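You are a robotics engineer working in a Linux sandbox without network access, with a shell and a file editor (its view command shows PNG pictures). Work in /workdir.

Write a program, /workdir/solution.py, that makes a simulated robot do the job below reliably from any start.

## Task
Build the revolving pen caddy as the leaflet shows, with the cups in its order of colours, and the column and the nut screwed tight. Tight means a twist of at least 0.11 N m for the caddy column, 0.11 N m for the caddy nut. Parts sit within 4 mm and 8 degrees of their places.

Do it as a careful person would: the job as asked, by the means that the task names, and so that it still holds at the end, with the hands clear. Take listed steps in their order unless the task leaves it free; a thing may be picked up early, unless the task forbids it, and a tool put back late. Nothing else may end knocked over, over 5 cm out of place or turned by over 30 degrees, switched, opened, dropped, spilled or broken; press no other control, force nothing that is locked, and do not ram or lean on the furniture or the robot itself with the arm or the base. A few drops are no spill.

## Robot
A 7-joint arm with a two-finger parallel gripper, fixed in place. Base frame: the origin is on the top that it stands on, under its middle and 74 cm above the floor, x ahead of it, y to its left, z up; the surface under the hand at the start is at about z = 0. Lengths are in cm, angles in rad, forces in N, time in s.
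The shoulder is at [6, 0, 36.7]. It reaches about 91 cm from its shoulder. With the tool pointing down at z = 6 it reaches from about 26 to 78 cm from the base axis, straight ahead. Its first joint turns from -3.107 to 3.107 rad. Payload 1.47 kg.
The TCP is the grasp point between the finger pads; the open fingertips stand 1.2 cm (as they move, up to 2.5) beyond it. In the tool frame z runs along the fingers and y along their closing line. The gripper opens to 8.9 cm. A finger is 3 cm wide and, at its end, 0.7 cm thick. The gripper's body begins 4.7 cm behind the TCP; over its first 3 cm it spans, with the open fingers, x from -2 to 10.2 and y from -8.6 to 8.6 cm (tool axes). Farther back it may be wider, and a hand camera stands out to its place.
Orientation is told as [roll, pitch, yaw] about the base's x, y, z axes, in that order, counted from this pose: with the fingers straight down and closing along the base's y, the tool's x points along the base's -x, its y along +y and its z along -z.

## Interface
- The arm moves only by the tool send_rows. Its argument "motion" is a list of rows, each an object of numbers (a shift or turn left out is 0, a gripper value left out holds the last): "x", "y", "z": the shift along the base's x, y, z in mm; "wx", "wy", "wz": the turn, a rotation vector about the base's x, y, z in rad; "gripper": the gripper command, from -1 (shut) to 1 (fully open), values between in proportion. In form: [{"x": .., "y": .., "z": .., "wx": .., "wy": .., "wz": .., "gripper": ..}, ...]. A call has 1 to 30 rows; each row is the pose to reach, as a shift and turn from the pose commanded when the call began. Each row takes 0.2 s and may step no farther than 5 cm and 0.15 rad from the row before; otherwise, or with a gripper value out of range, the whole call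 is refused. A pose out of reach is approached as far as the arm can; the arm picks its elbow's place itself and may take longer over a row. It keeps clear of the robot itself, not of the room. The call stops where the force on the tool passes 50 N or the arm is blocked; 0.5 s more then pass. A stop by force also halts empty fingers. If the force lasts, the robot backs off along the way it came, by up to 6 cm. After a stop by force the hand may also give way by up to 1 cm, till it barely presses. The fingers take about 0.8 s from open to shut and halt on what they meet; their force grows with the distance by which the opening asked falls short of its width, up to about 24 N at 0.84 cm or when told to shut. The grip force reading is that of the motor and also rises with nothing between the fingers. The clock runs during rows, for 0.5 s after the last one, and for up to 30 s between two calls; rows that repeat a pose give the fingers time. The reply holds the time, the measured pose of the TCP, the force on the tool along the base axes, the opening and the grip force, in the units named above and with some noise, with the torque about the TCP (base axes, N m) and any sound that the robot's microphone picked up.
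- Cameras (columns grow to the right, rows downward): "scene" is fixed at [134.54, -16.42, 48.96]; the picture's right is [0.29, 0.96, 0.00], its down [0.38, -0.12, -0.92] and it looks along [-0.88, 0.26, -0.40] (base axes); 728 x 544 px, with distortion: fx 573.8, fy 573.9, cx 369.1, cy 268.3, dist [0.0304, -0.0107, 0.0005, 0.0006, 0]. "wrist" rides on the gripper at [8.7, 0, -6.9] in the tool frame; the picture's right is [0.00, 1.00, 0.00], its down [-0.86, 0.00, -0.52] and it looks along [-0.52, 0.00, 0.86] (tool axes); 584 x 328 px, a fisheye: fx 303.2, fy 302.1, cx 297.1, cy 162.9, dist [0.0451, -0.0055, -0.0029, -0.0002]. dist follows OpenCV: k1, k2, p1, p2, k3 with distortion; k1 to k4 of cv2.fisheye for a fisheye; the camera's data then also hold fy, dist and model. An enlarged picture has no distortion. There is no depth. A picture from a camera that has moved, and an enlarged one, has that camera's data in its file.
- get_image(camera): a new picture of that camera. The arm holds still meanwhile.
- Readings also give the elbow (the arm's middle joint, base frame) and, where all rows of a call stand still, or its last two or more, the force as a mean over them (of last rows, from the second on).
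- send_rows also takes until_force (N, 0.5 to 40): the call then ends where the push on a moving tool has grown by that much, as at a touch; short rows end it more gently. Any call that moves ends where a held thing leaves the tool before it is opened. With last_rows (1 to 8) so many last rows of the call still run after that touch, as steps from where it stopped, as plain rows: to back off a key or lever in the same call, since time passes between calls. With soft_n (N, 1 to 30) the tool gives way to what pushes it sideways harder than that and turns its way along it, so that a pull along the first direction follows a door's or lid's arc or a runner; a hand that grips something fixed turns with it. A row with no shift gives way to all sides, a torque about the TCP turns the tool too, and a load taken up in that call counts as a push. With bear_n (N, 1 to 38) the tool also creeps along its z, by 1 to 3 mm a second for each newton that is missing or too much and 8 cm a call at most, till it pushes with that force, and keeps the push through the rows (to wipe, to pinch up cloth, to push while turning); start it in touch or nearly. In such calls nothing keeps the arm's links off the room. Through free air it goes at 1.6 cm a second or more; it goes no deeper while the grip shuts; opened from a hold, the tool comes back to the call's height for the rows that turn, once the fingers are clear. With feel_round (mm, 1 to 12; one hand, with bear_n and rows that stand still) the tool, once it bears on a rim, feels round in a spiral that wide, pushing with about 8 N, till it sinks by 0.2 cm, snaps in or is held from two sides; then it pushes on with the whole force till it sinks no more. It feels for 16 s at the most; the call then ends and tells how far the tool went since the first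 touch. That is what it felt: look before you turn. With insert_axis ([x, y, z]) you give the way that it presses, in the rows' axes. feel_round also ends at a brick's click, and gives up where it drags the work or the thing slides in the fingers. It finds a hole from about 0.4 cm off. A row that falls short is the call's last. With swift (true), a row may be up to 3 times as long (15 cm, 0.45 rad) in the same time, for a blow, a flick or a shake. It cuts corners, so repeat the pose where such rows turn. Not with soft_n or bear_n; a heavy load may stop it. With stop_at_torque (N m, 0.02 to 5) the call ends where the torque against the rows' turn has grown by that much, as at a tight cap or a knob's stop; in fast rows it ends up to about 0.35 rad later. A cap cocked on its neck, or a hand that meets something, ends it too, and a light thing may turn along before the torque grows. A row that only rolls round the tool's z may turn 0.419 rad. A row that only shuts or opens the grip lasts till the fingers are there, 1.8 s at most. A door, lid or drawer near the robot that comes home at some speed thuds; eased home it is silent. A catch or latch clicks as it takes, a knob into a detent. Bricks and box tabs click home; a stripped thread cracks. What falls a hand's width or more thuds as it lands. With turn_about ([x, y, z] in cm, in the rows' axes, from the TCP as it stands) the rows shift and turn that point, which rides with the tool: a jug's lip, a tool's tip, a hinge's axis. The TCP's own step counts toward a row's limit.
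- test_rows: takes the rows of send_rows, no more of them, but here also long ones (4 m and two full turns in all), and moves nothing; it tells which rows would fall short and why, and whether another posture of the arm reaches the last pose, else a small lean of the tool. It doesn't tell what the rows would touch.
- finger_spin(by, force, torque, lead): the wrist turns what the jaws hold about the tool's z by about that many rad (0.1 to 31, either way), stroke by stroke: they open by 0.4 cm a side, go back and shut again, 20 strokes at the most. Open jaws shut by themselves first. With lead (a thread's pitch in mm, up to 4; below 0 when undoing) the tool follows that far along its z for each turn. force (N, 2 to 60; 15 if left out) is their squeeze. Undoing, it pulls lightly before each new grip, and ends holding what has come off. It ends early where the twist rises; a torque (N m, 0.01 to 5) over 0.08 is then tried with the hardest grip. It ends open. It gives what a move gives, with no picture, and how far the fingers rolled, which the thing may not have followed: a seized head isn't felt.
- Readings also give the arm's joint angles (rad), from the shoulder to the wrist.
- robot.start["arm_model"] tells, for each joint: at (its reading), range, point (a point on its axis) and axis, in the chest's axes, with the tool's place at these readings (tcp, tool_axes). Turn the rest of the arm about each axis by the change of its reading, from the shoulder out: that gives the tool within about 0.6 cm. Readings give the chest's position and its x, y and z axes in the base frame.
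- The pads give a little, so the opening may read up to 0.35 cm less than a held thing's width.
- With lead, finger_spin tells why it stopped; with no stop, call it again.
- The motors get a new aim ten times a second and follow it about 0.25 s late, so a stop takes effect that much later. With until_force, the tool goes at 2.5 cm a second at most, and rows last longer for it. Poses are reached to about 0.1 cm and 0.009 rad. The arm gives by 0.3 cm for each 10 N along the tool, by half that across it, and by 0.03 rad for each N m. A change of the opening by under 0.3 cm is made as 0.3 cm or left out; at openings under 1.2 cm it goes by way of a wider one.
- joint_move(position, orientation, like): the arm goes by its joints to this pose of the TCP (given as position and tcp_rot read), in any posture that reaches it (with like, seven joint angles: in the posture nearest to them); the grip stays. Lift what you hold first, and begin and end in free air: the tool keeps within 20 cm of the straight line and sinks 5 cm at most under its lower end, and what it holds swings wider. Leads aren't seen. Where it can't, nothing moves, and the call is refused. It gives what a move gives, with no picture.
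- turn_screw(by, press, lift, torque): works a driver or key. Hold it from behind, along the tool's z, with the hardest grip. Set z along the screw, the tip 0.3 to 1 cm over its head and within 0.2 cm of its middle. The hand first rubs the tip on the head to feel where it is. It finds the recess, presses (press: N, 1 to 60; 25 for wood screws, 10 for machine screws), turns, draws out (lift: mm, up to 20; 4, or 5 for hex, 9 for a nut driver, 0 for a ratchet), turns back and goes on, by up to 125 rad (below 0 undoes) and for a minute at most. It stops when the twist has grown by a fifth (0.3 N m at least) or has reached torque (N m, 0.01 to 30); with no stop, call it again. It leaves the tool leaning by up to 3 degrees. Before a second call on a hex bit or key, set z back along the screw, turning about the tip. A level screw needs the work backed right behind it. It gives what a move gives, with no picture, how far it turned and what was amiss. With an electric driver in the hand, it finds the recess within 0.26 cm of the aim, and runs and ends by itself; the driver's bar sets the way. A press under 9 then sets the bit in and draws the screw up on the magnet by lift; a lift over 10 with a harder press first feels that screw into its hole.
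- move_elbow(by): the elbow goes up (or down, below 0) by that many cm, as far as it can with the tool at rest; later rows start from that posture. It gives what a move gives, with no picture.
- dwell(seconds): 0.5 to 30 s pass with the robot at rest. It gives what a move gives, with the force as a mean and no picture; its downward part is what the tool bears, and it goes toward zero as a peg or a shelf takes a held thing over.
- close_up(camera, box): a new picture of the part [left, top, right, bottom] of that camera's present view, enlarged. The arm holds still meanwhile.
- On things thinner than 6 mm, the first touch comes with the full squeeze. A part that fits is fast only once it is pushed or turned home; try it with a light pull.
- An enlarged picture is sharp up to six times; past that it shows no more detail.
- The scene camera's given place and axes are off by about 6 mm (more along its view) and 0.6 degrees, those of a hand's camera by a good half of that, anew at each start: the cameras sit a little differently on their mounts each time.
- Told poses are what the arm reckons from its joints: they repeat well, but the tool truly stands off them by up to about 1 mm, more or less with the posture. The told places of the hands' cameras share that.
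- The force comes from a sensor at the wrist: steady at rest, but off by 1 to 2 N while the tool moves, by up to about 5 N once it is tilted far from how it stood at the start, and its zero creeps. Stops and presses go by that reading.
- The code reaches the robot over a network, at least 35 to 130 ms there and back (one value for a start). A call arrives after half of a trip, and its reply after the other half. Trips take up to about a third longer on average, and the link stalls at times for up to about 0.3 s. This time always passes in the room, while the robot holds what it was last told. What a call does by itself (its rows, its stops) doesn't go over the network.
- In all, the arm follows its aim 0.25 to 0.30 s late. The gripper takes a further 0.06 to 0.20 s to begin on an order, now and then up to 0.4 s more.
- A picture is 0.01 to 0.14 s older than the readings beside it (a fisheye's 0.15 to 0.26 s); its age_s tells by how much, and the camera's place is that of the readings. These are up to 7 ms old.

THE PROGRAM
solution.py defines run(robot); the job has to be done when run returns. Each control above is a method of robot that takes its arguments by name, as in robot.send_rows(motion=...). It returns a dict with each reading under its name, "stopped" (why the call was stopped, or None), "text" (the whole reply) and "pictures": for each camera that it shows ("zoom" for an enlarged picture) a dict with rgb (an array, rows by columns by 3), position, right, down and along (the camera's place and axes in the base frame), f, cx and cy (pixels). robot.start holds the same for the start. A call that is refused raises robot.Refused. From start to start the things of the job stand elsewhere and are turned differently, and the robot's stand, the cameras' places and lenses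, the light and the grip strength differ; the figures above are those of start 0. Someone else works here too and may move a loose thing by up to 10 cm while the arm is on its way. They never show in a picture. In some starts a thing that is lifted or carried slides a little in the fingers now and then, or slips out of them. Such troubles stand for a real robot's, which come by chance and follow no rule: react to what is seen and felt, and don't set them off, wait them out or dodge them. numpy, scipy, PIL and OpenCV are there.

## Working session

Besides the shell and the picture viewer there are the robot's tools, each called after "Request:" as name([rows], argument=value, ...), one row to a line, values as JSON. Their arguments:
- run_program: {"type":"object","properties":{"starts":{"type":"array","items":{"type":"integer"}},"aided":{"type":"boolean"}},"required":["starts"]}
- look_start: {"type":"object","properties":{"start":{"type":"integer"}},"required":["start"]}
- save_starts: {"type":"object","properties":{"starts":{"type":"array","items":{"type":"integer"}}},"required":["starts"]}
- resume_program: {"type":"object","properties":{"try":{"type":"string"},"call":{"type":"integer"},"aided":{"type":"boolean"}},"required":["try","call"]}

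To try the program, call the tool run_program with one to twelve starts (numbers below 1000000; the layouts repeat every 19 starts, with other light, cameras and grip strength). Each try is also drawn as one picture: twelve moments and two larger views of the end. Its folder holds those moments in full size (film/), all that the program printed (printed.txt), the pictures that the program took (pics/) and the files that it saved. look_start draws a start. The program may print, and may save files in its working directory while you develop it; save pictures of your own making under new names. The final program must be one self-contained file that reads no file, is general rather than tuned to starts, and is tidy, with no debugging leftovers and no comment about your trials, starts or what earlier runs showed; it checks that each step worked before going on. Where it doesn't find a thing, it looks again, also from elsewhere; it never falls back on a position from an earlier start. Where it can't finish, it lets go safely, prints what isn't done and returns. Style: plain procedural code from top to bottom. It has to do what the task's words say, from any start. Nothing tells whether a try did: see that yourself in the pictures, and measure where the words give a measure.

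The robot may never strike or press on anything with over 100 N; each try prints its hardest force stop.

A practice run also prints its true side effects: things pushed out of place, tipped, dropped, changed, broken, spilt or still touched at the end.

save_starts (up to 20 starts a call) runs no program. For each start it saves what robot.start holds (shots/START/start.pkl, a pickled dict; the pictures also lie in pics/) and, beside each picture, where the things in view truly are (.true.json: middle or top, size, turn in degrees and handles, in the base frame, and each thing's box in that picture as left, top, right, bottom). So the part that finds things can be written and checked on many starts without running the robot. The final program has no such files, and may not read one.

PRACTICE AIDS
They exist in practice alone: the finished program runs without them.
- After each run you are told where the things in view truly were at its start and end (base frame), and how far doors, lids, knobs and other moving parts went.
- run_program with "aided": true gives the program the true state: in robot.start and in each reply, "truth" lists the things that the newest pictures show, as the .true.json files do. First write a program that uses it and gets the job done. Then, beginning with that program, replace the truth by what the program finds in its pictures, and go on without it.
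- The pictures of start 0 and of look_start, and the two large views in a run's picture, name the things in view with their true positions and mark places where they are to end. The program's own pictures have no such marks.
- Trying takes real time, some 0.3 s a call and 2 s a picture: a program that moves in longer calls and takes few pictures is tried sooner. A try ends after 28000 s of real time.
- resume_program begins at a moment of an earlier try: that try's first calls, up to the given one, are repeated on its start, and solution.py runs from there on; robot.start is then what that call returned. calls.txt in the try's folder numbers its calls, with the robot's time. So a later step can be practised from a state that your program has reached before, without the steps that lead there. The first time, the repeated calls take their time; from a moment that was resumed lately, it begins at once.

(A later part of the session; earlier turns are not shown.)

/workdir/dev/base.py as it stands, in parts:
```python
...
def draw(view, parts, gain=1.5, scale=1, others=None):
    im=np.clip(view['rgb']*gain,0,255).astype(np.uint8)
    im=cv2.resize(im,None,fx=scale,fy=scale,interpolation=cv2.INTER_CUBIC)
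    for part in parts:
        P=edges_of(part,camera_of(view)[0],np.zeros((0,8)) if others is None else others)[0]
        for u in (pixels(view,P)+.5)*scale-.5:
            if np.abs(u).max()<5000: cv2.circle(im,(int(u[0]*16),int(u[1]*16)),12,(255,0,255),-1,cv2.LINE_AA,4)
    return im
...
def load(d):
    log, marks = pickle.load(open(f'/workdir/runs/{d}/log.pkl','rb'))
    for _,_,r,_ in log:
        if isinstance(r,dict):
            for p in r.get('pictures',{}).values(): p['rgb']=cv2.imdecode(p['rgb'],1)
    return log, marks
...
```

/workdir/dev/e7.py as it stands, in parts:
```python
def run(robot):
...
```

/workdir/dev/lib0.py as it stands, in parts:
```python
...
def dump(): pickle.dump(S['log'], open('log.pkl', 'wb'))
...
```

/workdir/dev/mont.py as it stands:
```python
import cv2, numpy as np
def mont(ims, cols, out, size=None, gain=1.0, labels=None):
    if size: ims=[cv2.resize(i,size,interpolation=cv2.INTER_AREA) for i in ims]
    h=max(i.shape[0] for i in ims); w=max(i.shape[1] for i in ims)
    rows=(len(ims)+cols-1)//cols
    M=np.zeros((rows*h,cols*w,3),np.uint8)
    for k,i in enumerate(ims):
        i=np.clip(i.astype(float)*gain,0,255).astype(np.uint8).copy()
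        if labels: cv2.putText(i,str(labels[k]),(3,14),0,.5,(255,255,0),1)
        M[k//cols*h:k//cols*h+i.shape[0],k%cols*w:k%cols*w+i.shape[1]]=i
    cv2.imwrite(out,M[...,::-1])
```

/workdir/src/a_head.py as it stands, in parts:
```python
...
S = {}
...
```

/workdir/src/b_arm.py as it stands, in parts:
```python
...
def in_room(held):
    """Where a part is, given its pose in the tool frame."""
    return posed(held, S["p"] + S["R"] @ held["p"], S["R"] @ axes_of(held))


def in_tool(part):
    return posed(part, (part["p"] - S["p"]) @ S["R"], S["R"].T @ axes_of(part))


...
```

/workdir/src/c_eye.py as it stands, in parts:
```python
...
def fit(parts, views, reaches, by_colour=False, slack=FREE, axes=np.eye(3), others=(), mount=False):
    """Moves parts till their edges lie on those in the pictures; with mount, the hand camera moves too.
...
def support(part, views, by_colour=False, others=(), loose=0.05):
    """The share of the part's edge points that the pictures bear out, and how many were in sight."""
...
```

```bash
cd /workdir; cat src/e_job.py
```

```text
# ---------------------------------------------------------------- choosing a grip

def width_of(part):
    return 2 * GRIP_ZONES[part["shape"]][0]


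def grips_of(part, lean):
    """Poses in the tool frame in which the pads hold a part at this lean, with their costs, the cheapest first."""
    _, low, high = GRIP_ZONES[part["shape"]]
    tip, axis = fingertip(width_of(part)), np.array([np.sin(np.radians(lean)), 0, -np.cos(np.radians(lean))])
    span = 1.5 + (high - low) / 2
    x, depth = np.meshgrid(0.3 * np.arange(-int(span / 0.3), span / 0.3) * (lean != 0), np.arange(-span, 3, 0.1))
    places = np.unique(np.c_[x.ravel(), 0 * x.ravel(), tip - depth.ravel()], axis=0) - axis * (low + high) / 2
    line = places[:, None] + np.arange(low + 0.025, high, 0.05)[:, None] * axis
    inside = np.minimum(1.5 - np.abs(line[..., 0]), 1.75 - np.abs(line[..., 2] - tip + 1.75))
    hold = np.minimum(0.1 * np.clip(inside, 0, 0.5).sum(1), 2.0)
    cost = 1.5 / np.maximum(hold, 0.01) + 0.1 * np.linalg.norm(places + high * axis - tip * UP, axis=1)
    return [(cost[k], dict(part, p=places[k], a=axis)) for k in np.argsort(cost) if hold[k] > 0.17]


def way_out(R):
    """The steepest direction in which open fingers slide off a part."""
    return unit(UP - R[..., 1] * R[..., 2:, 1])


def gripping_balls(part, margin=0.4):
    """The hand, open by this margin to either side of a part and reaching as far as when it is shut."""
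    opening = width_of(part) + 2 * margin
    return hand_balls(opening) + [0, 0, fingertip(width_of(part)) - fingertip(opening), 0, 0]


def tool_poses(held, targets, cylinders):
    """The tool's poses that bring a held part to these targets with room for the fingertips, and each one's target."""
    R = np.vstack([axes_of(t) @ turn(UP, np.arange(36) * np.pi / 18) @ axes_of(held).T for t in targets])
    index = np.repeat(np.arange(len(targets)), 36)
    p = np.array([t["p"] for t in targets])[index] - R @ held["p"]
    keep = R[:, 2, 2] < -0.4
    if keep.any():
        balls = gripping_balls(held)
        keep[keep] = hand_room(p[keep], R[keep], balls[balls[:, 2] == balls[:, 2].max()], cylinders).min(1) > 0
    return p[keep], R[keep], index[keep]


def rate(held, p, R, cylinders, loose):
    """The cost of each pose for taking or leaving a part and of the way out of it, and the posture at that way's end."""
    balls, out = gripping_balls(held), way_out(R)
    room = hand_room(p, R, balls, cylinders)
    cost = 0.08 * np.exp(-np.maximum(room, 0) / 0.6).sum(1) + (angle_between(R[:, :, 2], -UP) / 35) ** 2
    cost += np.mean(np.maximum(-funnel_room(p, R, balls[balls[:, 3] > 0.9]), 0), 1) + 2 * (1 - out[:, 2])
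    fine, above = room.min(1) > 0, np.zeros((len(p), 7))
    for rise in (2.0, 5.0, RISE):
        if fine.any():
            at, axes = (p + rise * out)[fine], R[fine]
            fine[fine] = ((hand_room(at, axes, balls, cylinders).min(1) > 0)
                          & (hand_room(at, axes, part_balls(held), loose).min(1) > -0.3))
    for rise in (0.0, RISE / 2, RISE):
        if fine.any():
            q, usable = postures((p + rise * out)[fine], R[fine], above[fine] if rise else None)
            above[fine] = q
            cost[fine] += 0.3 * np.maximum(np.abs(q[:, 4]) - 0.6, 0) + np.maximum(q[:, 3] - S["range"][3, 1] + 0.2, 0) * 4
            fine[fine] = usable & (arm_room(q, cylinders) > 0)
    for q in S["shunned"]:
        cost += 3 * np.exp(-np.sum((above - q) ** 2, 1) / 0.15)
    return np.where(fine, cost + np.maximum(np.abs(above[:, 6]) - 2.5, 0), np.inf), above


def plan(part, goals, leans):
    """The best way to take a part so that it can be left at one of the goals: its cost, pose and posture, or None."""
    loose = cylinders_of(without(part, S["parts"]))
    around = np.vstack([loose, cylinders_of(S["built"])])
    at_pick = np.vstack([around, cylinders_of([part])])
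    best = None
    for lean in leans:
        tried = []
        for cost, held in grips_of(part, lean):
            cost += (1 + abs(lean) / 15) * (lean != 0) * (part["a"][2] > 0.6)
            if len(tried) >= 8 or (best and cost + best[4] * 0.6 > best[0]):
                break
            if any(np.linalg.norm(held["p"] - other) < 0.28 for other in tried):
                continue
            p, R, _ = tool_poses(held, [part], at_pick)
            there = tool_poses(held, goals, around) if len(p) else (p,)
            if len(there[0]):
                tried.append(held["p"])
                taking, q = rate(held, p, R, at_pick, loose)
                k = np.argmin(taking + 0.4 * joint_travel(q))
                if taking[k] < np.inf:
                    both = taking[k] + 0.4 * joint_travel(q[k]) + rate(held, *there[:2], around, loose)[0].min()
                    if cost + both < (best[0] if best else np.inf):
                        best = cost + both, p[k], R[k], q[k], both
    return best and best[:4]


def free_spots(part):
    """A few places on the board with room round them, clear of where the caddy grows."""
    middle, axes, _ = S["boxes"]["board"]
    size = radius_of(part)
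    places = middle + plan_grid(BOARD_HALF - size - 1.5, 1.5, BOARD_TOP).reshape(-1, 3) @ axes.T
    room = np.linalg.norm(places - S["base"], axis=1) - (6.5 if part["shape"] == "large deck" else 12.0)
    for cylinder in cylinders_of(without(part, S["parts"])):
        room = np.minimum(room, cylinder_distance(places + 0.3 * UP, cylinder))
    for name, (centre, turned, half) in S["boxes"].items():
        if name != "board":
            room = np.minimum(room, box_distance(places, (centre, turned, half + 30 * UP)))
    reach = np.linalg.norm((places - S["pivots"][0])[:, :2], axis=1)
    cost = (0.5 * np.maximum(6 + size - room, 0) + 0.15 * np.maximum(np.abs(reach - 46) - 9, 0)
            + 0.03 * np.linalg.norm(places - part["p"], axis=1) + 0.2 * np.maximum(off_board(places) + 7, 0))
    chosen = []
    for k in np.argsort(cost):
        if len(chosen) < 4 and room[k] > size + 0.7 and all(np.linalg.norm(places[k] - c) > 6 for c in chosen):
            chosen.append(places[k])
    return chosen


def standing_goals(part):
    return [dict(part, p=spot, a=UP) for spot in free_spots(part)]


def lying_goals(part):
    along = S["boxes"]["board"][1][:, 0]
    return [dict(part, p=spot + radius_of(part) * UP - a * height_of(part) / 2, a=a)
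            for spot in free_spots(part)[:2] for a in (along, -along)]


def choose(part, step):
    """The plan for a part's next move and its goals: to its place if possible, else upright or lying on a free spot."""
    options = [(standing_goals(part), (0, 15, -15, 25, -25, 45, -45, 35, -35, 55, -55)),
               (lying_goals(part), (90, -90, 70, -70, 45, -45, 135, -135, 120, -120))]
    if step is not None:
        options.insert(0, ([place_of(step)], (0,) if part["shape"] in SCREWED else (0, 8, -8, 14, -14, 21, -21)))
    for rank, (goals, leans) in enumerate(options):
        best = plan(part, goals, leans) if goals else None
        if best:
            return best[1:], goals, step if rank == 0 else None
    raise Trouble("there is no way to grip the " + name_of(part))


# ---------------------------------------------------------------- taking a part

def replace(part, new):
    S["parts"] = without(part, S["parts"]) + [new] * bool(new)
    if not new:
        raise Trouble("the " + name_of(part) + " is not where it was")
    return new


def is_upright(part):
    return angle_between(part["a"], UP) < 7


def measure(part):
    """Measures a loose part from where the hand is, and from the side as well if it isn't upright."""
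    others = without(part, S["parts"]) + S["built"]
    view = look(middle_of(part), np.hypot(radius_of(part), height_of(part) / 2) + 2.5)
    found, score = best_fit(part["shape"], part["colour"], middle_of(part), [view], others, [part])
    if score < 0.42:
        return replace(part, inspect(part, others))
    same = np.linalg.norm(middle_of(found) - middle_of(part)) < 0.5 and angle_between(found["a"], part["a"]) < 12
    if same and part.get("views"):
        found, = fit([part], part["views"] + [view], (0.2, 0.12, 0.1), others=others)
    elif not is_upright(found):
        return replace(part, inspect(found, others))
    return replace(part, dict(rested(found, [view], others), views=part.get("views") if same else None, fresh=S["p"]))


def go_near(p, R, q):
    """Goes to a pose in free air; a small step is made directly."""
    if np.linalg.norm(p - S["p"]) < 2.5 and turn_between(S["R"], R) < 16:
        slide(p, R)
    elif not travel(p, R, q):
        raise Trouble("there is no clear way there")


def check_hold():
    if abs(S["opening"] - width_of(S["held"])) > 0.5:
        raise Trouble("the " + name_of(S["held"]) + " is not in the fingers")


def take(part, step):
    """Picks a part up for its next move; returns that move's goals and its step, or None for a free spot."""
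    part = replace(part, dict(part, fresh=None))
    if not is_upright(part) and not part.get("views"):
        part = replace(part, inspect(part, without(part, S["parts"]) + S["built"]))
    for _ in range(5):
        (p, R, q), goals, direct = choose(part, step)
        cylinders = cylinders_of(S["parts"] + S["built"])
        margin = next(m for m in (0.9, 0.75, 0.6, 0.4) if m == 0.4 or all(
            hand_room((p + rise * way_out(R))[None], R[None], gripping_balls(part, m), cylinders).min() > 0 for rise in (0, 2, 5)))
        if abs(S["opening"] - width_of(part) - 2 * margin) > 0.25:
            set_opening(width_of(part) + 2 * margin)
        go_near(p + RISE * way_out(R), R, q)
        if part.get("fresh") is not None and np.linalg.norm(part["fresh"] - S["p"]) < 6:
            break
        part = measure(part)
    else:
        raise Trouble("the " + name_of(part) + " could not be measured")
    blocked = slide(p, R, 0.5, until_force=5) or np.linalg.norm(S["p"] - p) > 0.5
    if not blocked:
        set_opening(0.0)
        note(S["robot"].dwell(seconds=0.5))
    if blocked or abs(S["opening"] - width_of(part)) > 0.45:
        S["shunned"].append(q)
        set_opening(width_of(part) + 2 * margin)
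        slide(p + RISE * way_out(R), R)
        raise Trouble("the fingers missed the " + name_of(part))
    held = in_tool(part)
    S["held"] = posed(held, held["p"] * [1, 0, 1], frame(unit(held["a"] * [1, 0, 1])) @ frame(held["a"]).T @ axes_of(held))
    S["parts"] = without(part, S["parts"])
    slide(p + RISE * way_out(R), R, 1.5)
    check_hold()
    return goals, direct


# ---------------------------------------------------------------- leaving a part

def measure_held(view):
    """Finds how the part really sits in the fingers."""
    part, slack = in_room(S["held"]), (0.5, 0.03, 0.5, 0.003, 0.15, 0.05)
    starts = [part] + [moved(part, S["R"] @ shift, S["R"] @ [0, angle, 0]) for angle in (0, -0.25, 0.25)
                       for shift in ([0, 0, 0], [0, 0, 0.5], [0, 0, -0.5], [0.6, 0, 0], [-0.6, 0, 0], [0, 0, 1.1])]
    best = None, 0.0
    for k, start in enumerate(starts):
        found, = fit([start], [view], (0.5, 0.4, 0.3, 0.2, 0.12, 0.08)[2 * (k == 0):], slack=slack, axes=S["R"])
        best = max(best, (found, support(found, [view], loose=0.03)[0]), key=lambda b: b[1])
        if best[1] > 0.55:
            break
    if best[1] < 0.3:
        raise Trouble("the " + name_of(part) + " is not to be made out in the fingers")
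    S["held"] = in_tool(best[0])


def placing(goals):
    """The best pose for leaving the held part at one of the goals, the posture above it and that goal."""
    held, loose = S["held"], cylinders_of(S["parts"])
    around = np.vstack([loose, cylinders_of(S["built"])])
    p, R, index = tool_poses(dict(held, p=held["p"] - 0.1 * held["a"]), goals, around)
    if len(p):
        cost, q = rate(held, p, R, around, loose)
        cost += 0.4 * joint_travel(q) + 0.3 * index
        if held["shape"] in SEATS:
            x, y, _ = (R @ axes_of(held)[:, 0]).T
            toward = S["pivots"][0] - S["base"]
            cost += 1.5 * np.cos(SEATS[held["shape"]][0] * (np.arctan2(y, x) - np.arctan2(toward[1], toward[0])))
        k = np.argmin(cost)
        if cost[k] < np.inf:
            return goals[index[k]]["p"] - R[k] @ held["p"], R[k], q[k], goals[index[k]]
    raise Trouble("there is no way to set the " + name_of(held) + " down")


def go_over(goals):
    """Carries the held part to above one of the goals; returns that goal."""
    p, R, q, goal = placing(goals)
    go_near(p + RISE * UP, R, q)
    check_hold()
    return goal


def aligned(goal):
    """The tool's pose that puts the held part at a goal with the least turn."""
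    axes = frame(goal["a"])
    R = axes @ frame(S["R"] @ S["held"]["a"] @ axes).T @ axes.T @ S["R"]
    return goal["p"] - R @ S["held"]["p"], R


def hover(goal, step):
    """Brings the held part exactly over its goal, by a picture of both; returns the goal as seen there."""
    height = 1.3 + (0 if step is None else STEPS[step][3])
    for _ in range(4):
        p, R = aligned(goal)
        if slide(p + height * UP, R, 0.5, until_force=5):
            raise Trouble("something is in the way of the " + name_of(goal))
        view = look(S["p"] + S["R"] @ [0, 0, 4], 9.0)
        check_hold()
        measure_held(view)
        if step is not None:
            if not refit_caddy([view], goal["p"][2], [in_room(S["held"])]):
                raise Trouble("the caddy is not where it was")
            goal = place_of(step)
        p, R = aligned(goal)
        room = hand_room(p[None], R[None], gripping_balls(goal), cylinders_of(S["parts"] + S["built"])).min()
        if room < -0.25 or turn_between(S["R"], R) > 12:
            slide(S["p"] + (RISE - height) * UP, step=1.5)
            goal = go_over([goal])
        elif np.linalg.norm(p + height * UP - S["p"]) < 0.7:
            slide(p + height * UP, R)
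            return goal
    raise Trouble("the " + name_of(goal) + " won't come to rest in the fingers")


def height_over(goal):
    return in_room(S["held"])["p"][2] - goal["p"][2]


def lower(goal):
    """Lowers the held part till it touches; returns how high it then is over its goal."""
    touched = slide(S["p"] - (height_over(goal) + 0.5) * UP, step=0.25, until_force=5)
    check_hold()
    if not touched:
        raise Trouble("the " + name_of(goal) + " found nothing to rest on")
    return height_over(goal)


def screw_down(goal):
    """Turns the column or the nut till it is tight."""
    held = S["held"]
    if angle_between(held["a"], -UP) > 2.5 or np.linalg.norm((S["p"] - goal["p"])[:2]) > 0.17:
        set_opening(width_of(held) + 1.4)
        slide(np.r_[goal["p"][:2], S["p"][2]], frame(-S["R"][:, 2]).T @ S["R"], 0.3)
    S["held"] = None
    for _ in range(5):
        reply = note(S["robot"].finger_spin(by=20, force=15, torque=TWIST, lead=1.0))
        if reply["stopped"]:
            return "torque" in reply["stopped"]
    return False


def leave(goals, step):
    """Sets the held part down at one of the goals, lets go and draws the hand back."""
    goal = go_over(goals)
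    allowed = 0.3 + 0.45 * (step is not None and goal["shape"] in SCREWED)
    for attempt in range(3):
        goal = hover(goal, step)
        start, left = S["p"], lower(goal)
        if left > allowed and attempt and step is not None:
            note(S["robot"].send_rows(motion=[row([0, 0, 0])] * 3, bear_n=8, feel_round=4, insert_axis=[0, 0, -1]))
            left = lower(goal)
        if left < allowed:
            break
        slide(np.r_[S["p"][:2], start[2]], step=1.0)
    else:
        raise Trouble("the " + name_of(goal) + " won't go down")
    part = dict(goal, spin=in_room(S["held"])["spin"], views=None)
    tight = screw_down(goal) if step is not None and goal["shape"] in SCREWED else True
    set_opening(width_of(part) + 0.8)
    S["held"] = None
    S["parts"].append(part)
    slide(S["p"] + 3 * UP, step=0.75)
    slide(S["p"] + (RISE - 3) * UP)
    if not tight:
        raise Trouble("the " + name_of(part) + " did not get tight")
    return part


def confirm(part, step):
    """Checks in a picture that a part sits in its place, and counts it in."""
    view = look(middle_of(part), radius_of(part) + 7)
    others = without(part, S["parts"]) + S["built"]
    found, = fit([part], [view], (0.3, 0.2, 0.12, 0.1), slack=(0.5, 0.5, 0.08, 0.03, 0.03, 0.1), others=others)
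    off = np.linalg.norm(found["p"] - part["p"]), angle_between(found["a"], UP), support(found, [view], others=others)[0]
    if off[0] > 0.3 or off[1] > 5 or off[2] < 0.33:
        raise Trouble("the " + name_of(part) + " does not sit in its place")
    if part["shape"] in SEATS:
        S["spins"][part["shape"]] = found["spin"]
    S["parts"] = without(part, S["parts"])
    S["done"].add(step)
    rebuild()
    if not refit_caddy([view], part["p"][2]):
        raise Trouble("the caddy is not where it was")


# ---------------------------------------------------------------- the job

def in_the_way():
    """The loose parts that the large deck would meet or cover."""
    return [part for part in S["parts"] if part["shape"] not in ("ring", "large deck")
            and np.linalg.norm((part_balls(part)[:, :2] - S["base"][:2]), axis=1).min() < 11.0]


def advance(step):
    """Makes the next move towards a step."""
    shape, colour = STEPS[step][:2]
    if shape == "large deck" and in_the_way():
        leave(*take(in_the_way()[0], None))
        return
    parts = [part for part in S["parts"] if (part["shape"], part["colour"]) == (shape, colour)]
    if not parts:
        raise Trouble("the " + name_of(place_of(step)) + " is not to be found")
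    goals, direct = take(min(parts, key=lambda part: not is_upright(part)), step)
    part = leave(goals, direct)
    if direct is not None:
        confirm(part, step)


def put_down():
    """Gets rid of what the hand holds, on a free spot if it can, else straight below."""
    if S["held"] and abs(S["opening"] - width_of(S["held"])) < 0.5:
        try:
            slide(S["p"] + 5 * UP, step=1.0)
            part = in_room(S["held"])
            leave(standing_goals(part) + lying_goals(part), None)
        except Trouble:
            for _ in range(3):
                if S["held"] and not slide(S["p"] - 12 * UP, step=0.4, until_force=4):
                    continue
                break
            set_opening(S["opening"] + 1.0)
            slide(S["p"] + RISE * UP)
    S["held"] = None


def look_again():
    set_opening(0.0)
    views = board_views()
    refit_caddy(views, 0.0, reaches=(1.0, 0.7, 0.5, 0.3, 0.2)) if False else None
    survey(views)


def run(robot):
    begin(robot)
    S["done"] = set()
    try:
        views = first_look()
        map_clutter(views)
        calibrate(views)
        find_block(views)
        survey(views)
        map_clutter(views)
        troubles = moves = 0
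        while len(S["done"]) < len(STEPS):
            moves += 1
            try:
                advance(min(set(range(len(STEPS))) - S["done"]))
            except Trouble as trouble:
                troubles += 1
                if troubles > 14 or moves > 70:
                    raise
                print("Trying again:", trouble)
                put_down()
                look_again()
    except Trouble as trouble:
        put_down()
        print("Gave up:", trouble)
        print("Not done:", ", ".join(name_of(dict(shape=s[0], colour=s[1])) for k, s in enumerate(STEPS) if k not in S["done"]))
```

```bash
cd /workdir; cat dev/base.py dev/tail.py dev/e7.py dev/simplan.py; ls dev runs
```

```text
import os; os.environ["OPENBLAS_NUM_THREADS"]="1"
import pickle, sys, json, glob, time, os, warnings
sys.path.insert(0,'/workdir/dev')
from mont import mont
for f in sorted(glob.glob('/workdir/src/[a-z]_*.py')): exec(compile(open(f).read(), f, 'exec'))
np.set_printoptions(precision=2, suppress=True, linewidth=170)
class Fake:
    class Refused(Exception): pass
def start_of(s):
    r = Fake(); r.start = pickle.load(open(f'/workdir/shots/{s}/start.pkl','rb')); begin(r); return r.start
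def truth_of(s):
    T=[]
    for f in glob.glob(f'/workdir/shots/{s}/pics/*scene*.true.json'):
        d=json.load(open(f)); T+= d if isinstance(d,list) else d.get('things',d)
    return T
def true_board(T):
    col=[t for t in T if t['name']=='caddy column'][0]; u=turn(UP,np.radians(col['yaw']))
    return np.array(col['centre'])*[1,1,0]-u@[20,-5,0], u
def old_view(p, opening=0.0):
    A=np.array([p['right'],p['down'],p['along']]); S['R']=A.T@CAMERA_AXES; S['p']=p['position']-S['R']@CAMERA_AT; S['opening']=opening
    return view_of(p)
NAMES={'caddy foot':('foot','dark'),'bearing ring':('ring','blue'),'large deck':('large deck','white'),'small deck':('small deck','white'),'brass collar':('collar','brass'),'caddy column':('column','steel'),'caddy nut':('nut','dark'),'clip pot':('pot','teal')}
for c in 'blue green yellow red orange'.split(): NAMES[c+' pen cup']=('cup',c)
def true_parts(T):
    out=[]
    for t in T:
        if t['name'] not in NAMES: continue
        sh,col=NAMES[t['name']]
        if any(o['shape']==sh and np.linalg.norm(o['c']-t['centre'])<.5 for o in out): continue
        h=max(r[4] for r in SHAPES[sh])
        out.append(dict(shape=sh,colour=col,c=np.array(t['centre']),p=np.array(t['centre'])-h/2*UP,a=UP.copy(),spin=np.radians(t['yaw']),tilt=t.get('tilt',0),yaw=t['yaw']))
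    return out
def draw(view, parts, gain=1.5, scale=1, others=None):
    im=np.clip(view['rgb']*gain,0,255).astype(np.uint8)
    im=cv2.resize(im,None,fx=scale,fy=scale,interpolation=cv2.INTER_CUBIC)
    for part in parts:
        P=edges_of(part,camera_of(view)[0],np.zeros((0,8)) if others is None else others)[0]
        for u in (pixels(view,P)+.5)*scale-.5:
            if np.abs(u).max()<5000: cv2.circle(im,(int(u[0]*16),int(u[1]*16)),12,(255,0,255),-1,cv2.LINE_AA,4)
    return im
def plot(X, m=None, u=None, k=2.5):
    im=np.full((int(150*k),int(140*k),3),255,np.uint8)
    f=lambda p:(int((p[0]+40)*k),int((80-p[1])*k))
    cv2.rectangle(im,f((-14,-14)),f((14,21)),(150,150,150),1)
    if m is not None:
        for b in m+board_rim()[0]@u.T: cv2.circle(im,f(b),1,(0,0,0),-1)
    for x in X:
        c=cv2.applyColorMap(np.uint8([[np.clip(x[2]/30*255,0,255)]]),cv2.COLORMAP_JET)[0,0][::-1]
        cv2.circle(im,f(x),2,tuple(int(v) for v in c),-1)
    cv2.rectangle(im,(0,0),(im.shape[1]-1,20),(0,0,0),-1)
    return im
def load(d):
    log, marks = pickle.load(open(f'/workdir/runs/{d}/log.pkl','rb'))
    for _,_,r,_ in log:
        if isinstance(r,dict):
            for p in r.get('pictures',{}).values(): p['rgb']=cv2.imdecode(p['rgb'],1)
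    return log, marks
def load_views(d):
    log, marks = load(d); r=Fake(); r.start=log[0][2]; begin(r); V={}; T=[]
    for k,(n,kw,r,_) in enumerate(log):
        if not isinstance(r,dict): continue
        if 'position' in r: note(r)
        T+=r.get('truth',[])
        if n in('get_image','close_up'): V[k+1]=view_of(list(r['pictures'].values())[0])
    survey=[v for k,v in V.items() if k<=marks[0][0]]
    groups={}
    for m in marks[1:]: groups.setdefault(m[1],(m[2],[]))[1].append(V[m[0]])
    return survey, groups, T


# ---- development only: records the replies
import pickle as _pickle, time as _time, traceback as _tb
class _Rec:
    def __init__(self, robot):
        self._r, self.start, self.Refused, self.log = robot, robot.start, robot.Refused, []
        self.log.append(('start', {}, robot.start, 0))
    def __getattr__(self, name):
        def call(**kw):
            try:
                r = getattr(self._r, name)(**kw)
            except self.Refused as e:
                self.log.append((name, kw, str(e), _time.process_time())); print('refused', name, str(e)[:150]); raise
            self.log.append((name, kw, r, _time.process_time()))
            for t in r.get('truth', []): pass
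            return r
        return call
_run = run
def run(robot):
    rec = _Rec(robot)
    try:
        _run(rec)
    except Exception:
        print(_tb.format_exc()[-900:])
    finally:
        for _, _, r, _ in rec.log:
            if isinstance(r, dict):
                for p in r.get('pictures', {}).values():
                    p['rgb'] = cv2.imencode('.png', p['rgb'])[1]
        _pickle.dump((rec.log, S.get('marks', [])), open('log.pkl', 'wb'))
        print('calls', len(rec.log), 'cpu', round(_time.process_time()))

def run(robot):
    begin(robot); S['done']=set()
    def truth(name):
        for n,kw,r,_ in robot.log[::-1]:
            for t in (r.get('truth',[]) if isinstance(r,dict) else []):
                if t['name']==name: return t
    views = first_look(); map_clutter(views); calibrate(views); find_block(views); survey(views); map_clutter(views)
    print([(name_of(p), p['p'].round(1).tolist()) for p in S['parts']][:3], len(S['parts']), S['base'])
    if robot.start['position'][0] == START5:
        away = unit((S['base']-[14,21,0])*[1,1,0])
        set_opening(3.5)
        R = turn(UP, np.arange(12)*np.pi/6) @ TOOL_DOWN
        p = np.tile(S['base']+15*UP,(12,1))
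        print(go_to_best(p,R,np.abs(R[:,:,0]@away-1)*3))
        print(slide(S['base']+7.0*UP,None,.5,until_force=5)); set_opening(0); print(S['opening'])
        r=note(robot.dwell(seconds=1)); print(S['force'])
        for k in range(3):
            print(slide(S['p']+.4*UP,None,.2,until_force=15)); r=note(robot.dwell(seconds=1)); print(S['force'],S['p'])
        look(); print(truth('caddy foot'))
        print(slide(S['p']+2*away,None,.3,until_force=12)); r=note(robot.dwell(seconds=1)); print(S['force'],S['p'])
        print(slide(S['p']-2*UP,None,.2,until_force=8)); set_opening(3.5); slide(S['p']+8*UP); look(); print(truth('caddy foot'))
    else:
        advance(1)
        for p in in_the_way(): leave(*take(p,None))
        del S['boxes']['stand']; S['posts']=S['posts'][:1]
        advance(2); print('deck on', S['done'])
START5=17.09
exec(open('dev/base.py').read())
class Kin:
    class Refused(Exception): pass
    def reply(s,stop=None):
        p,R=[v[0] for v in forward(s.q)[:2]]
        if S.get('leaf') is not None:
            b=carried_balls(s.w); d=(box_distance(p+b[:,:3]@R.T,S['leaf'])-b[:,3]).min(); s.leaf=min(s.leaf,d)
        return {'position':p,'joint angles':s.q,'tcp_rot':Rotation.from_matrix(R@TOOL_DOWN).as_euler('xyz'),'grip_width':s.w,'contact_force':[0,0,0],'stopped':stop}
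    def joint_move(s,position,orientation,like):
        q0=s.q; s.n+=1
        for t in np.linspace(0,1,12): s.q=q0+(np.array(like)-q0)*t; r=s.reply()
        s.top=max(s.top,position[2]); return r
    def dwell(s,seconds): return s.reply()
    def finger_spin(s,**k): return s.reply('torque')
    def send_rows(s,motion,until_force=None,**k):
        m=motion[-1]
        if 'gripper' in m:
            s.w=(m['gripper']+1)/2*8.9
            if s.w==0 and s.near: s.w=width_of(s.near)
            return s.reply()
        p,R=[v[0] for v in forward(s.q)[:2]]; d=np.array([m['x'],m['y'],m['z']])/10; stop=None
        if until_force and S['held'] and len(motion)>3 and abs(d[2]/len(motion))<.3 and s.low: d[2]+=.5; stop='touch'
        q,ok=postures(p+d,Rotation.from_rotvec([m['wx'],m['wy'],m['wz']]).as_matrix()@R,s.q[None])
        if not ok[0]: print('  (slide unusable)',q[0])
        s.q=q[0]; return s.reply(stop)
def look(*a): return None
def inspect(part,others): return dict(part,views=[1])
def measure(part):
    K.near=part; return replace(part,dict(part,fresh=S['p']))
def measure_held(v): pass
def refit_caddy(*a,**k): return True
_lower=lower
def lower(*a):
    K.low=True; r=_lower(*a); K.low=False; return r
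def confirm(part,step):
    if part['shape'] in SEATS: S['spins'][part['shape']]=part['spin']
    S['parts']=without(part,S['parts']); S['done'].add(step); rebuild()
_leave=leave
def leave(goals,step):
    h=S['held']; t1=angle_between(S['R'][:,2],-UP); r=_leave(goals,step); t2=angle_between(S['R'][:,2],-UP)
    if step is None or t1>2 or t2>2: OUT.append('%s%s %.0f>%.0f'%(name_of(h).replace(' ',''),'' if step is not None else '*' if r['a'][2]>.5 else '_',t1,t2))
    return r
def setup(s):
    global K
    st=start_of(s); K=Kin(); K.q=np.array([0,-.2,0,1.75,0,1.59,0.]); K.w=0; K.near=None; K.low=False; K.leaf=99; K.n=K.top=0; S['robot']=K
    M,L=pickle.load(open(f'/tmp/map{s}.pkl','rb')); S.update(M); S['done']={0}; rebuild(); S['unmapped']=-10; note(K.reply())
    S['lean back']=min(-.72,postures(S['base']+32*UP,TOOL_DOWN)[0][0][1]-.1)
    if L:
        A=turn(UP,np.radians(L[0]['yaw'])); S['leaf']=np.array(L[0]['centre']),A@turn(np.array([1.,0,0]),-np.arctan2(19.3,26.5)),np.array([21,.3,16.4])
for s in map(int,sys.argv[1:] if __name__=="__main__" else []):
    setup(s)
    OUT=[]; t=time.time()
    for k in range(24):
        if len(S['done'])==len(STEPS): break
        step=min(set(range(len(STEPS)))-S['done'])
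        try: advance(step)
        except Trouble as e:
            OUT.append('!!'+str(e)); S['held']=None; S['done'].add(step); rebuild()
    print(s,'cpu',round(time.time()-t),'moves',K.n,'leaf',round(K.leaf,1),'; '.join(OUT),flush=True)
dev:
a.png
b.png
base.py
e1.py
e2.py
e3.py
e4.py
e5.py
e6.py
e7.py
kin0.py
lib0.py
m0.png
m1.png
m2.png
m3.png
m4.png
mkmap.py
mont.py
simplan.py
t1.py
t10.py
t11.py
t12.py
t13.py
t14.py
t15.py
t16.py
t17.py
t18.py
t19.py
t2.py
t20.py
t21.py
t22.py
t23.py
t3.py
t4.py
t5.py
t6.py
t7.py
t8.py
t9.py
tail.py
v1.py
v2.py

runs:
002_start1
003_start13
004_start8
005_start1
005_start13
005_start18
005_start3
006_start1
007_start17
008_start0
008_start10
008_start11
008_start13
008_start17
008_start18
008_start3
008_start4
008_start5
008_start6
008_start7
008_start9
009_start0
009_start1
009_start11
009_start13
009_start14
009_start17
009_start18
009_start2
009_start3
009_start5
009_start6
009_start9
010_start11
010_start5
```

```bash
cd /workdir; ls runs/010_start11 runs/010_start11/pics | head -80; cat runs/010_start11/printed.txt; tail -30 runs/010_start11/calls.txt | cut -c1-200; cat dev/mont.py
```

```text
runs/010_start11:
calls.txt
film
film.png
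log.pkl
pics
printed.txt
solution.py

runs/010_start11/pics:
000_scene.json
000_scene.png
000_wrist.json
000_wrist.png
006_wrist.json
006_wrist.png
009_wrist.json
009_wrist.png
013_wrist.json
013_wrist.png
016_wrist.json
016_wrist.png
020_wrist.json
020_wrist.png
023_wrist.json
023_wrist.png
027_wrist.json
027_wrist.png
031_zoom.json
031_zoom.png
035_zoom.json
035_zoom.png
039_zoom.json
039_zoom.png
043_zoom.json
043_zoom.png
047_zoom.json
047_zoom.png
051_zoom.json
051_zoom.png
054_zoom.json
054_zoom.png
060_zoom.json
060_zoom.png
064_zoom.json
064_zoom.png
067_zoom.json
067_zoom.png
071_zoom.json
071_zoom.png
075_zoom.json
075_zoom.png
078_zoom.json
078_zoom.png
083_zoom.json
083_zoom.png
086_zoom.json
086_zoom.png
090_zoom.json
090_zoom.png
093_zoom.json
093_zoom.png
097_zoom.json
097_zoom.png
101_zoom.json
101_zoom.png
112_zoom.json
112_zoom.png
120_zoom.json
120_zoom.png
125_zoom.json
125_zoom.png
136_zoom.json
136_zoom.png
[('column', [11.5, 46.8, 1.3]), ('blue cup', [-7.0, 40.8, -0.3]), ('red cup', [4.3, 40.0, -0.1])] 15 [18.70607159 25.66950108  0.9       ]
Traceback (most recent call last):
  File "solution.py", line 1568, in run
    _run(rec)
    ~~~~^^^^^
  File "solution.py", line 1544, in run
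    advance(2); print('deck on', S['done'])
    ~~~~~~~^^^
  File "solution.py", line 1463, in advance
    part = leave(goals, direct)
  File "solution.py", line 1406, in leave
    goal = hover(goal, step)
  File "solution.py", line 1358, in hover
    measure_held(view)
    ~~~~~~~~~~~~^^^^^^
  File "solution.py", line 1312, in measure_held
    raise Trouble("the " + name_of(part) + " is not to be made out in the fingers")
<run_path>.Trouble: the large deck is not to be made out in the fingers

calls 114 cpu 54
84 154.7 s send_rows
85 158.9 s send_rows
86 160.6 s send_rows
87 161.7 s dwell
88 163.6 s send_rows
89 165.4 s joint_move
90 166.4 s send_rows
91 167.5 s dwell
92 167.6 s close_up
93 168.5 s send_rows
94 175.1 s send_rows
95 176.2 s send_rows
96 177.6 s send_rows
97 178.6 s send_rows
98 179.7 s dwell
99 179.8 s close_up
100 182.6 s joint_move
101 184.4 s joint_move
102 185.5 s dwell
103 185.6 s close_up
104 186.9 s send_rows
105 191.1 s send_rows
106 192.3 s send_rows
107 193.5 s dwell
108 195.3 s send_rows
109 197.3 s joint_move
110 198.3 s joint_move
111 199.8 s send_rows
112 200.8 s dwell
113 201.0 s close_up
import cv2, numpy as np
def mont(ims, cols, out, size=None, gain=1.0, labels=None):
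    if size: ims=[cv2.resize(i,size,interpolation=cv2.INTER_AREA) for i in ims]
    h=max(i.shape[0] for i in ims); w=max(i.shape[1] for i in ims)
    rows=(len(ims)+cols-1)//cols
    M=np.zeros((rows*h,cols*w,3),np.uint8)
    for k,i in enumerate(ims):
        i=np.clip(i.astype(float)*gain,0,255).astype(np.uint8).copy()
        if labels: cv2.putText(i,str(labels[k]),(3,14),0,.5,(255,255,0),1)
        M[k//cols*h:k//cols*h+i.shape[0],k%cols*w:k%cols*w+i.shape[1]]=i
    cv2.imwrite(out,M[...,::-1])
```

```bash
cd /workdir; cat > dev/t24.py <<'E'
exec(open('dev/base.py').read())
log,_=load('010_start11')
ims=[]
for k,(n,kw,r,_) in enumerate(log):
    if n=='close_up': ims.append(r['pictures']['zoom']['rgb'])
mont(ims[-6:],3,'dev/a.png',size=(500,500),gain=1.3)
E
python dev/t24.py
```

```text
(no output)
```

View /workdir/dev/a.png

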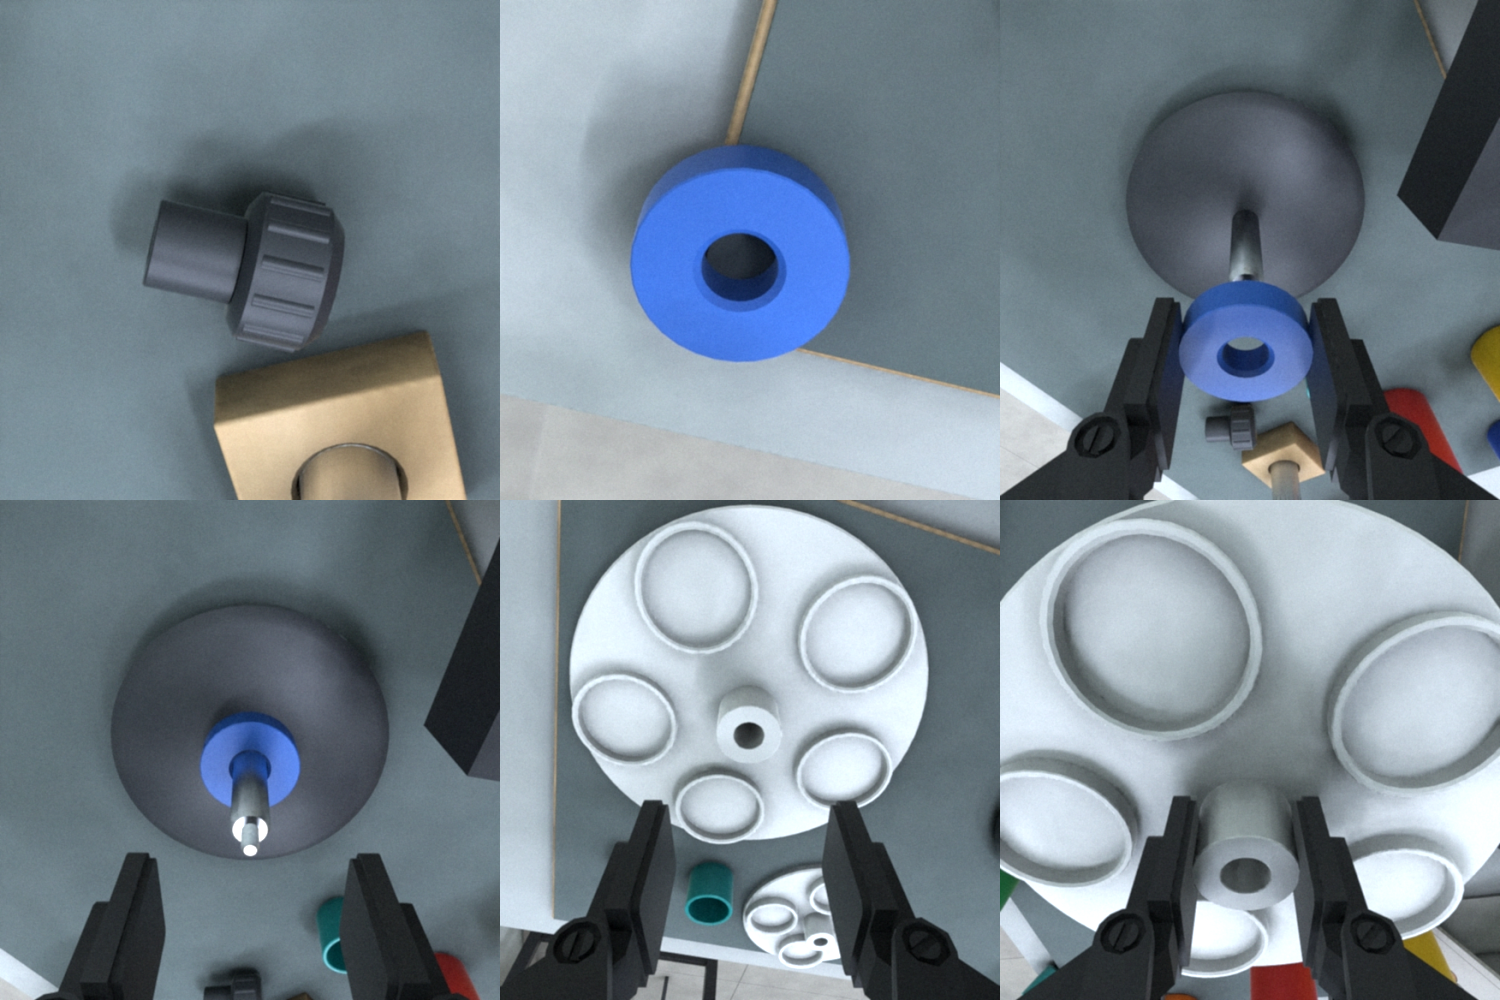

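```bash
cd /workdir; cat > dev/t25.py <<'E'
exec(open('dev/base.py').read())
log,_=load('010_start11')
class Rep:
    class Refused(Exception): pass
    def __init__(s): s.start=log[0][2]; s.k=0; s.log=log
    def __getattr__(s,name):
        def call(**kw):
            s.k+=1; n,_,r,_=log[s.k]
            assert n==name,(s.k,n,name)
            if isinstance(r,str): raise s.Refused(r)
            return r
        return call
exec(open('dev/e7.py').read())
_mh=measure_held
def measure_held(view):
    pickle.dump(({k:v for k,v in S.items() if k!='robot'},view),open('/tmp/mh.pkl','wb'))
    _mh(view)
try: run(Rep())
except Trouble as e: print(e)
E
time python dev/t25.py
cat > dev/t26.py <<'E'
exec(open('dev/base.py').read())
s,view=pickle.load(open('/tmp/mh.pkl','rb')); S.update(s)
part=in_room(S['held']); print(S['held'],S['mount'])
f,=fit([part],[view],(0.3,0.2,0.12,0.08),slack=(0.5, 0.03, 0.5, 0.003, 0.15, 0.05),axes=S['R'])
g,=fit([part],[view],(.5,0.3,0.2,0.12,0.08),axes=S['R'])
for x in (part,f,g): print({k:v for k,v in in_tool(x).items() if k in('p','a','spin')},support(x,[view],loose=.03),support(x,[view],loose=.05))
mont([draw(view,[x],1.2) for x in (part,f,g)],3,'dev/a.png')
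E
python dev/t26.py 2>&1 | cut -c1-300
```

```text
[('column', [11.5, 46.8, 1.3]), ('blue cup', [-7.0, 40.8, -0.3]), ('red cup', [4.3, 40.0, -0.1])] 15 [18.71 25.67  0.9 ]
the large deck is not to be made out in the fingers
{'shape': 'large deck', 'colour': 'white', 'p': array([ 0.01, -0.  ,  3.7 ]), 'a': array([ 0.,  0., -1.]), 'spin': np.float64(-2.385935186621836), 'views': [{'position': array([28.95, -1.96, 26.76]), 'right': array([-0.87,  0.5 ,  0.  ]), 'down': array([0.42, 0.73, 0.53]), 'along': array([ 0.26,  0.
        [144, 155, 161],
        [145, 157, 163],
        ...,
        [114, 125, 131],
        [116, 125, 132],
        [112, 122, 129]],

       [[143, 152, 162],
        [141, 151, 159],
        [145, 156, 163],
        ...,
        [113, 123, 130],
        [114, 124, 131],
        [116, 125, 132]],

       [[142, 153, 162],
        [141, 152, 161],
        [146, 156, 163],
        ...,
        [114, 124, 130],
        [115, 124, 130],
        [117, 126, 132]],

       ...,

       [[ 70,  75,  74],
        [ 66,  69,  68],
        [ 47,  50,  49],
        ...,
        [ 84,  99, 106],
        [ 84,  97, 105],
        [ 85,  99, 106]],

       [[ 69,  72,  71],
        [ 58,  60,  61],
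        [ 40,  41,  43],
        ...,
        [ 85,  99, 107],
        [ 86,  99, 107],
        [ 86,  98, 108]],

       [[ 72,  73,  73],
        [ 50,  53,  53],
        [ 28,  31,  32],
        ...,
        [ 87, 102, 109],
        [ 90, 104, 111],
        [ 87, 101, 108]]], shape=(584, 584, 3), dtype=uint8), 'log': array([[[5.04, 5.1 , 5.15],
        [5.04, 5.11, 5.15],
        [5.05, 5.12, 5.16],
        ...,
        [4.83, 4.91, 4.95],
        [4.84, 4.91, 4.96],
        [4.84, 4.91, 4.96]],

       [[5.04, 5.1 , 5.15],
        [5.04, 5.11, 5.15],
        [5.05, 5.12, 5.16],
        ...,
        [4.83, 4.91, 4.95],
        [4.84, 4.91, 4.96],
        [4.84, 4.92, 4.96]],

       [[5.04, 5.1 , 5.15],
        [5.04, 5.11, 5.15],
        [5.05, 5.12, 5.16],
        ...,
        [4.83, 4.91, 4.95],
        [4.84, 4.91, 4.96],
        [4.85, 4.92, 4.96]],

       ...,

       [[4.34, 4.38, 4.37],
        [4.27, 4.31, 4.3 ],
        [4.06, 4.1 , 4.11],
        ...,
        [4.57, 4.71, 4.77],
        [4.57, 4.71, 4.77],
        [4.58, 4.71, 4.77]],

       [[4.29, 4.33, 4.33],
        [4.19, 4.23, 4.23],
        [3.95, 4.  , 4.01],
        ...,
        [4.58, 4.71, 4.78],
        [4.58, 4.71, 4.78],
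        [4.59, 4.71, 4.78]],

       [[4.27, 4.3 , 4.3 ],
        [4.14, 4.18, 4.19],
        [3.89, 3.94, 3.96],
        ...,
        [4.58, 4.72, 4.78],
        [4.59, 4.72, 4.79],
        [4.59, 4.72, 4.79]]], shape=(584, 584, 3), dtype=float32), 'light': array([[ 0.5 ,  0.51,  0.52, ...,  0.3 ,  0.31,  0.31],
       [ 0.5 ,  0.5 ,  0.51, ...,  0.3 ,  0.31,  0.31],
       [ 0.5 ,  0.5 ,  0.51, ...,  0.3 ,  0.31,  0.31],
       ...,
       [-0.23, -0.31, -0.5 , ...,  0.09,  0.09,  0.09],
       [-0.28, -0.38, -0.61, ...,  0.09,  0.1 ,  0.1 ],
       [-0.31, -0.42, -0.66, ...,  0.1 ,  0.1 ,  0.1 ]], shape=(584, 584), dtype=float32), 'tint': array([[ 0.07+0.01j,  0.07+0.01j,  0.07+0.01j, ...,  0.06+0.01j,  0.06+0.01j,  0.06+0.01j],
       [ 0.07+0.01j,  0.07+0.01j,  0.07+0.01j, ...,  0.06+0.01j,  0.06+0.01j,  0.06+0.01j],
       [ 0.07+0.01j,  0.07+0.01j,  0.07+0.01j, ...,  0.06+0.01j,  0.07+0.01j,  0.07+0.01j],
       ...,
       [ 0.13+0.06j,  0.13+0.05j,  0.12+0.05j, ..., -0.01-0.01j, -0.01-0.01j, -0.  -0.01j],
       [ 0.13+0.05j,  0.12+0.05j,  0.11+0.04j, ..., -0.01-0.01j, -0.  -0.01j, -0.  -0.01j],
       [ 0.13+0.05j,  0.12+0.04j,  0.1 +0.04j, ..., -0.01-0.01j, -0.  -0.01j,  0.  -0.01j]], shape=(584, 584), dtype=complex64), 'white': array([[1.  , 1.  , 1.  , ..., 0.6 , 0.63, 0.63],
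       [1.  , 1.  , 1.  , ..., 0.6 , 0.63, 0.64],
       [1.  , 1.  , 1.  , ..., 0.6 , 0.63, 0.64],
       ...,
       [0.  , 0.  , 0.  , ..., 0.  , 0.  , 0.  ],
       [0.  , 0.  , 0.  , ..., 0.  , 0.  , 0.  ],
       [0.  , 0.  , 0.  , ..., 0.  , 0.  , 0.  ]], shape=(584, 584), dtype=float32)}, {'position': array([40.52, 18.27, 26.76]), 'right': array([ 0.87, -0.5 ,  0.  ]), 'down': array([-0.42, -0.74,  0.53]), 'along': array([-0.26, -0.46, -0.85]), 'f': 544.2, 'cx': 288.4, 'cy': 350.8, 'age_s': 0.191, '
        [ 88, 101, 106],
        [ 87,  98, 103],
        ...,
        [ 84,  96, 103],
        [ 84,  98, 103],
        [ 84,  97, 105]],

       [[ 83, 100, 103],
        [ 85,  99, 105],
        [ 85,  98, 103],
        ...,
        [ 79,  91,  98],
        [ 79,  93,  99],
        [ 81,  95, 102]],

       [[ 83, 100, 103],
        [ 85,  99, 106],
        [ 88, 100, 108],
        ...,
        [ 79,  92,  99],
        [ 75,  88,  95],
        [ 78,  91,  97]],

       ...,

       [[ 28,  30,  30],
        [ 26,  29,  31],
        [ 28,  31,  33],
        ...,
        [134, 146, 152],
        [134, 147, 152],
        [132, 146, 152]],

       [[ 27,  29,  29],
        [ 26,  29,  31],
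        [ 29,  32,  35],
        ...,
        [132, 144, 151],
        [132, 145, 149],
        [132, 147, 152]],

       [[ 26,  28,  33],
        [ 26,  30,  33],
        [ 27,  29,  32],
        ...,
        [134, 147, 151],
        [133, 145, 148],
        [129, 143, 146]]], shape=(584, 584, 3), dtype=uint8), 'log': array([[[4.57, 4.71, 4.75],
        [4.58, 4.71, 4.75],
        [4.57, 4.7 , 4.75],
        ...,
        [4.53, 4.66, 4.72],
        [4.53, 4.67, 4.73],
        [4.54, 4.67, 4.73]],

       [[4.57, 4.71, 4.75],
        [4.58, 4.71, 4.76],
        [4.57, 4.7 , 4.75],
        ...,
        [4.52, 4.65, 4.71],
        [4.52, 4.65, 4.71],
        [4.52, 4.66, 4.72]],

       [[4.57, 4.71, 4.76],
        [4.58, 4.71, 4.76],
        [4.58, 4.71, 4.76],
        ...,
        [4.5 , 4.64, 4.7 ],
        [4.5 , 4.64, 4.7 ],
        [4.5 , 4.64, 4.7 ]],

       ...,

       [[3.66, 3.72, 3.75],
        [3.66, 3.72, 3.76],
        [3.66, 3.73, 3.79],
        ...,
        [4.98, 5.06, 5.1 ],
        [4.98, 5.06, 5.1 ],
        [4.98, 5.06, 5.1 ]],

       [[3.65, 3.72, 3.76],
        [3.66, 3.73, 3.78],
        [3.68, 3.75, 3.81],
        ...,
        [4.98, 5.06, 5.1 ],
        [4.97, 5.06, 5.09],
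        [4.97, 5.06, 5.09]],

       [[3.65, 3.72, 3.77],
        [3.66, 3.73, 3.79],
        [3.68, 3.75, 3.81],
        ...,
        [4.98, 5.06, 5.1 ],
        [4.97, 5.06, 5.09],
        [4.97, 5.06, 5.08]]], shape=(584, 584, 3), dtype=float32), 'light': array([[ 0.07,  0.07,  0.07, ...,  0.03,  0.04,  0.04],
       [ 0.07,  0.07,  0.07, ...,  0.02,  0.02,  0.03],
       [ 0.08,  0.08,  0.08, ...,  0.01,  0.01,  0.01],
       ...,
       [-0.9 , -0.89, -0.88, ...,  0.44,  0.44,  0.44],
       [-0.89, -0.88, -0.86, ...,  0.44,  0.44,  0.43],
       [-0.89, -0.88, -0.86, ...,  0.44,  0.43,  0.43]], shape=(584, 584), dtype=float32), 'tint': array([[ 0.  +0.01j,  0.01+0.01j,  0.01+0.j  , ...,  0.  -0.01j, -0.  -0.j  , -0.  -0.01j],
       [-0.  +0.01j,  0.  +0.01j,  0.01+0.j  , ..., -0.  -0.01j, -0.  -0.01j, -0.01-0.01j],
       [-0.  +0.01j,  0.  +0.j  ,  0.  -0.j  , ..., -0.01-0.01j, -0.01-0.01j, -0.01-0.01j],
       ...,
       [ 0.08+0.02j,  0.07+0.01j,  0.06-0.01j, ...,  0.06+0.01j,  0.06+0.02j,  0.06+0.02j],
       [ 0.07+0.01j,  0.07+0.j  ,  0.06-0.01j, ...,  0.06+0.02j,  0.06+0.02j,  0.06+0.02j],
       [ 0.06-0.j  ,  0.06-0.j  ,  0.06-0.01j, ...,  0.06+0.02j,  0.06+0.02j,  0.06+0.02j]], shape=(584, 584), dtype=complex64), 'white': array([[0., 0., 0., ..., 0., 0., 0.],
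       [0., 0., 0., ..., 0., 0., 0.],
       [0., 0., 0., ..., 0., 0., 0.],
       ...,
       [0., 0., 0., ..., 1., 1., 1.],
       [0., 0., 0., ..., 1., 1., 1.],
       [0., 0., 0., ..., 1., 1., 1.]], shape=(584, 584), dtype=float32)}], 'fresh': array([34.57,  8.36, 13.14])} [-0.42 -0.09 -0.21  0.    0.01 -0.01]
{'p': array([0.01, 0.  , 3.7 ]), 'a': array([ 0.,  0., -1.]), 'spin': np.float64(-2.3859351865955754)} (np.float64(0.08708723600291648), 612) (np.float64(0.11489130842818181), 612)
{'p': array([ 0.05, -0.02,  3.65]), 'a': array([-0.02,  0.  , -1.  ]), 'spin': np.float64(-2.387166820608812)} (np.float64(0.13150082631161816), 598) (np.float64(0.15841130245974352), 598)
{'p': array([ 0.05, -0.04,  3.64]), 'a': array([-0.02, -0.01, -1.  ]), 'spin': np.float64(-1.3698495033730347)} (np.float64(0.15105669066164215), 595) (np.float64(0.17480791386014585), 595)
real	0m55.202s
user	0m54.324s
sys	0m0.827s
```

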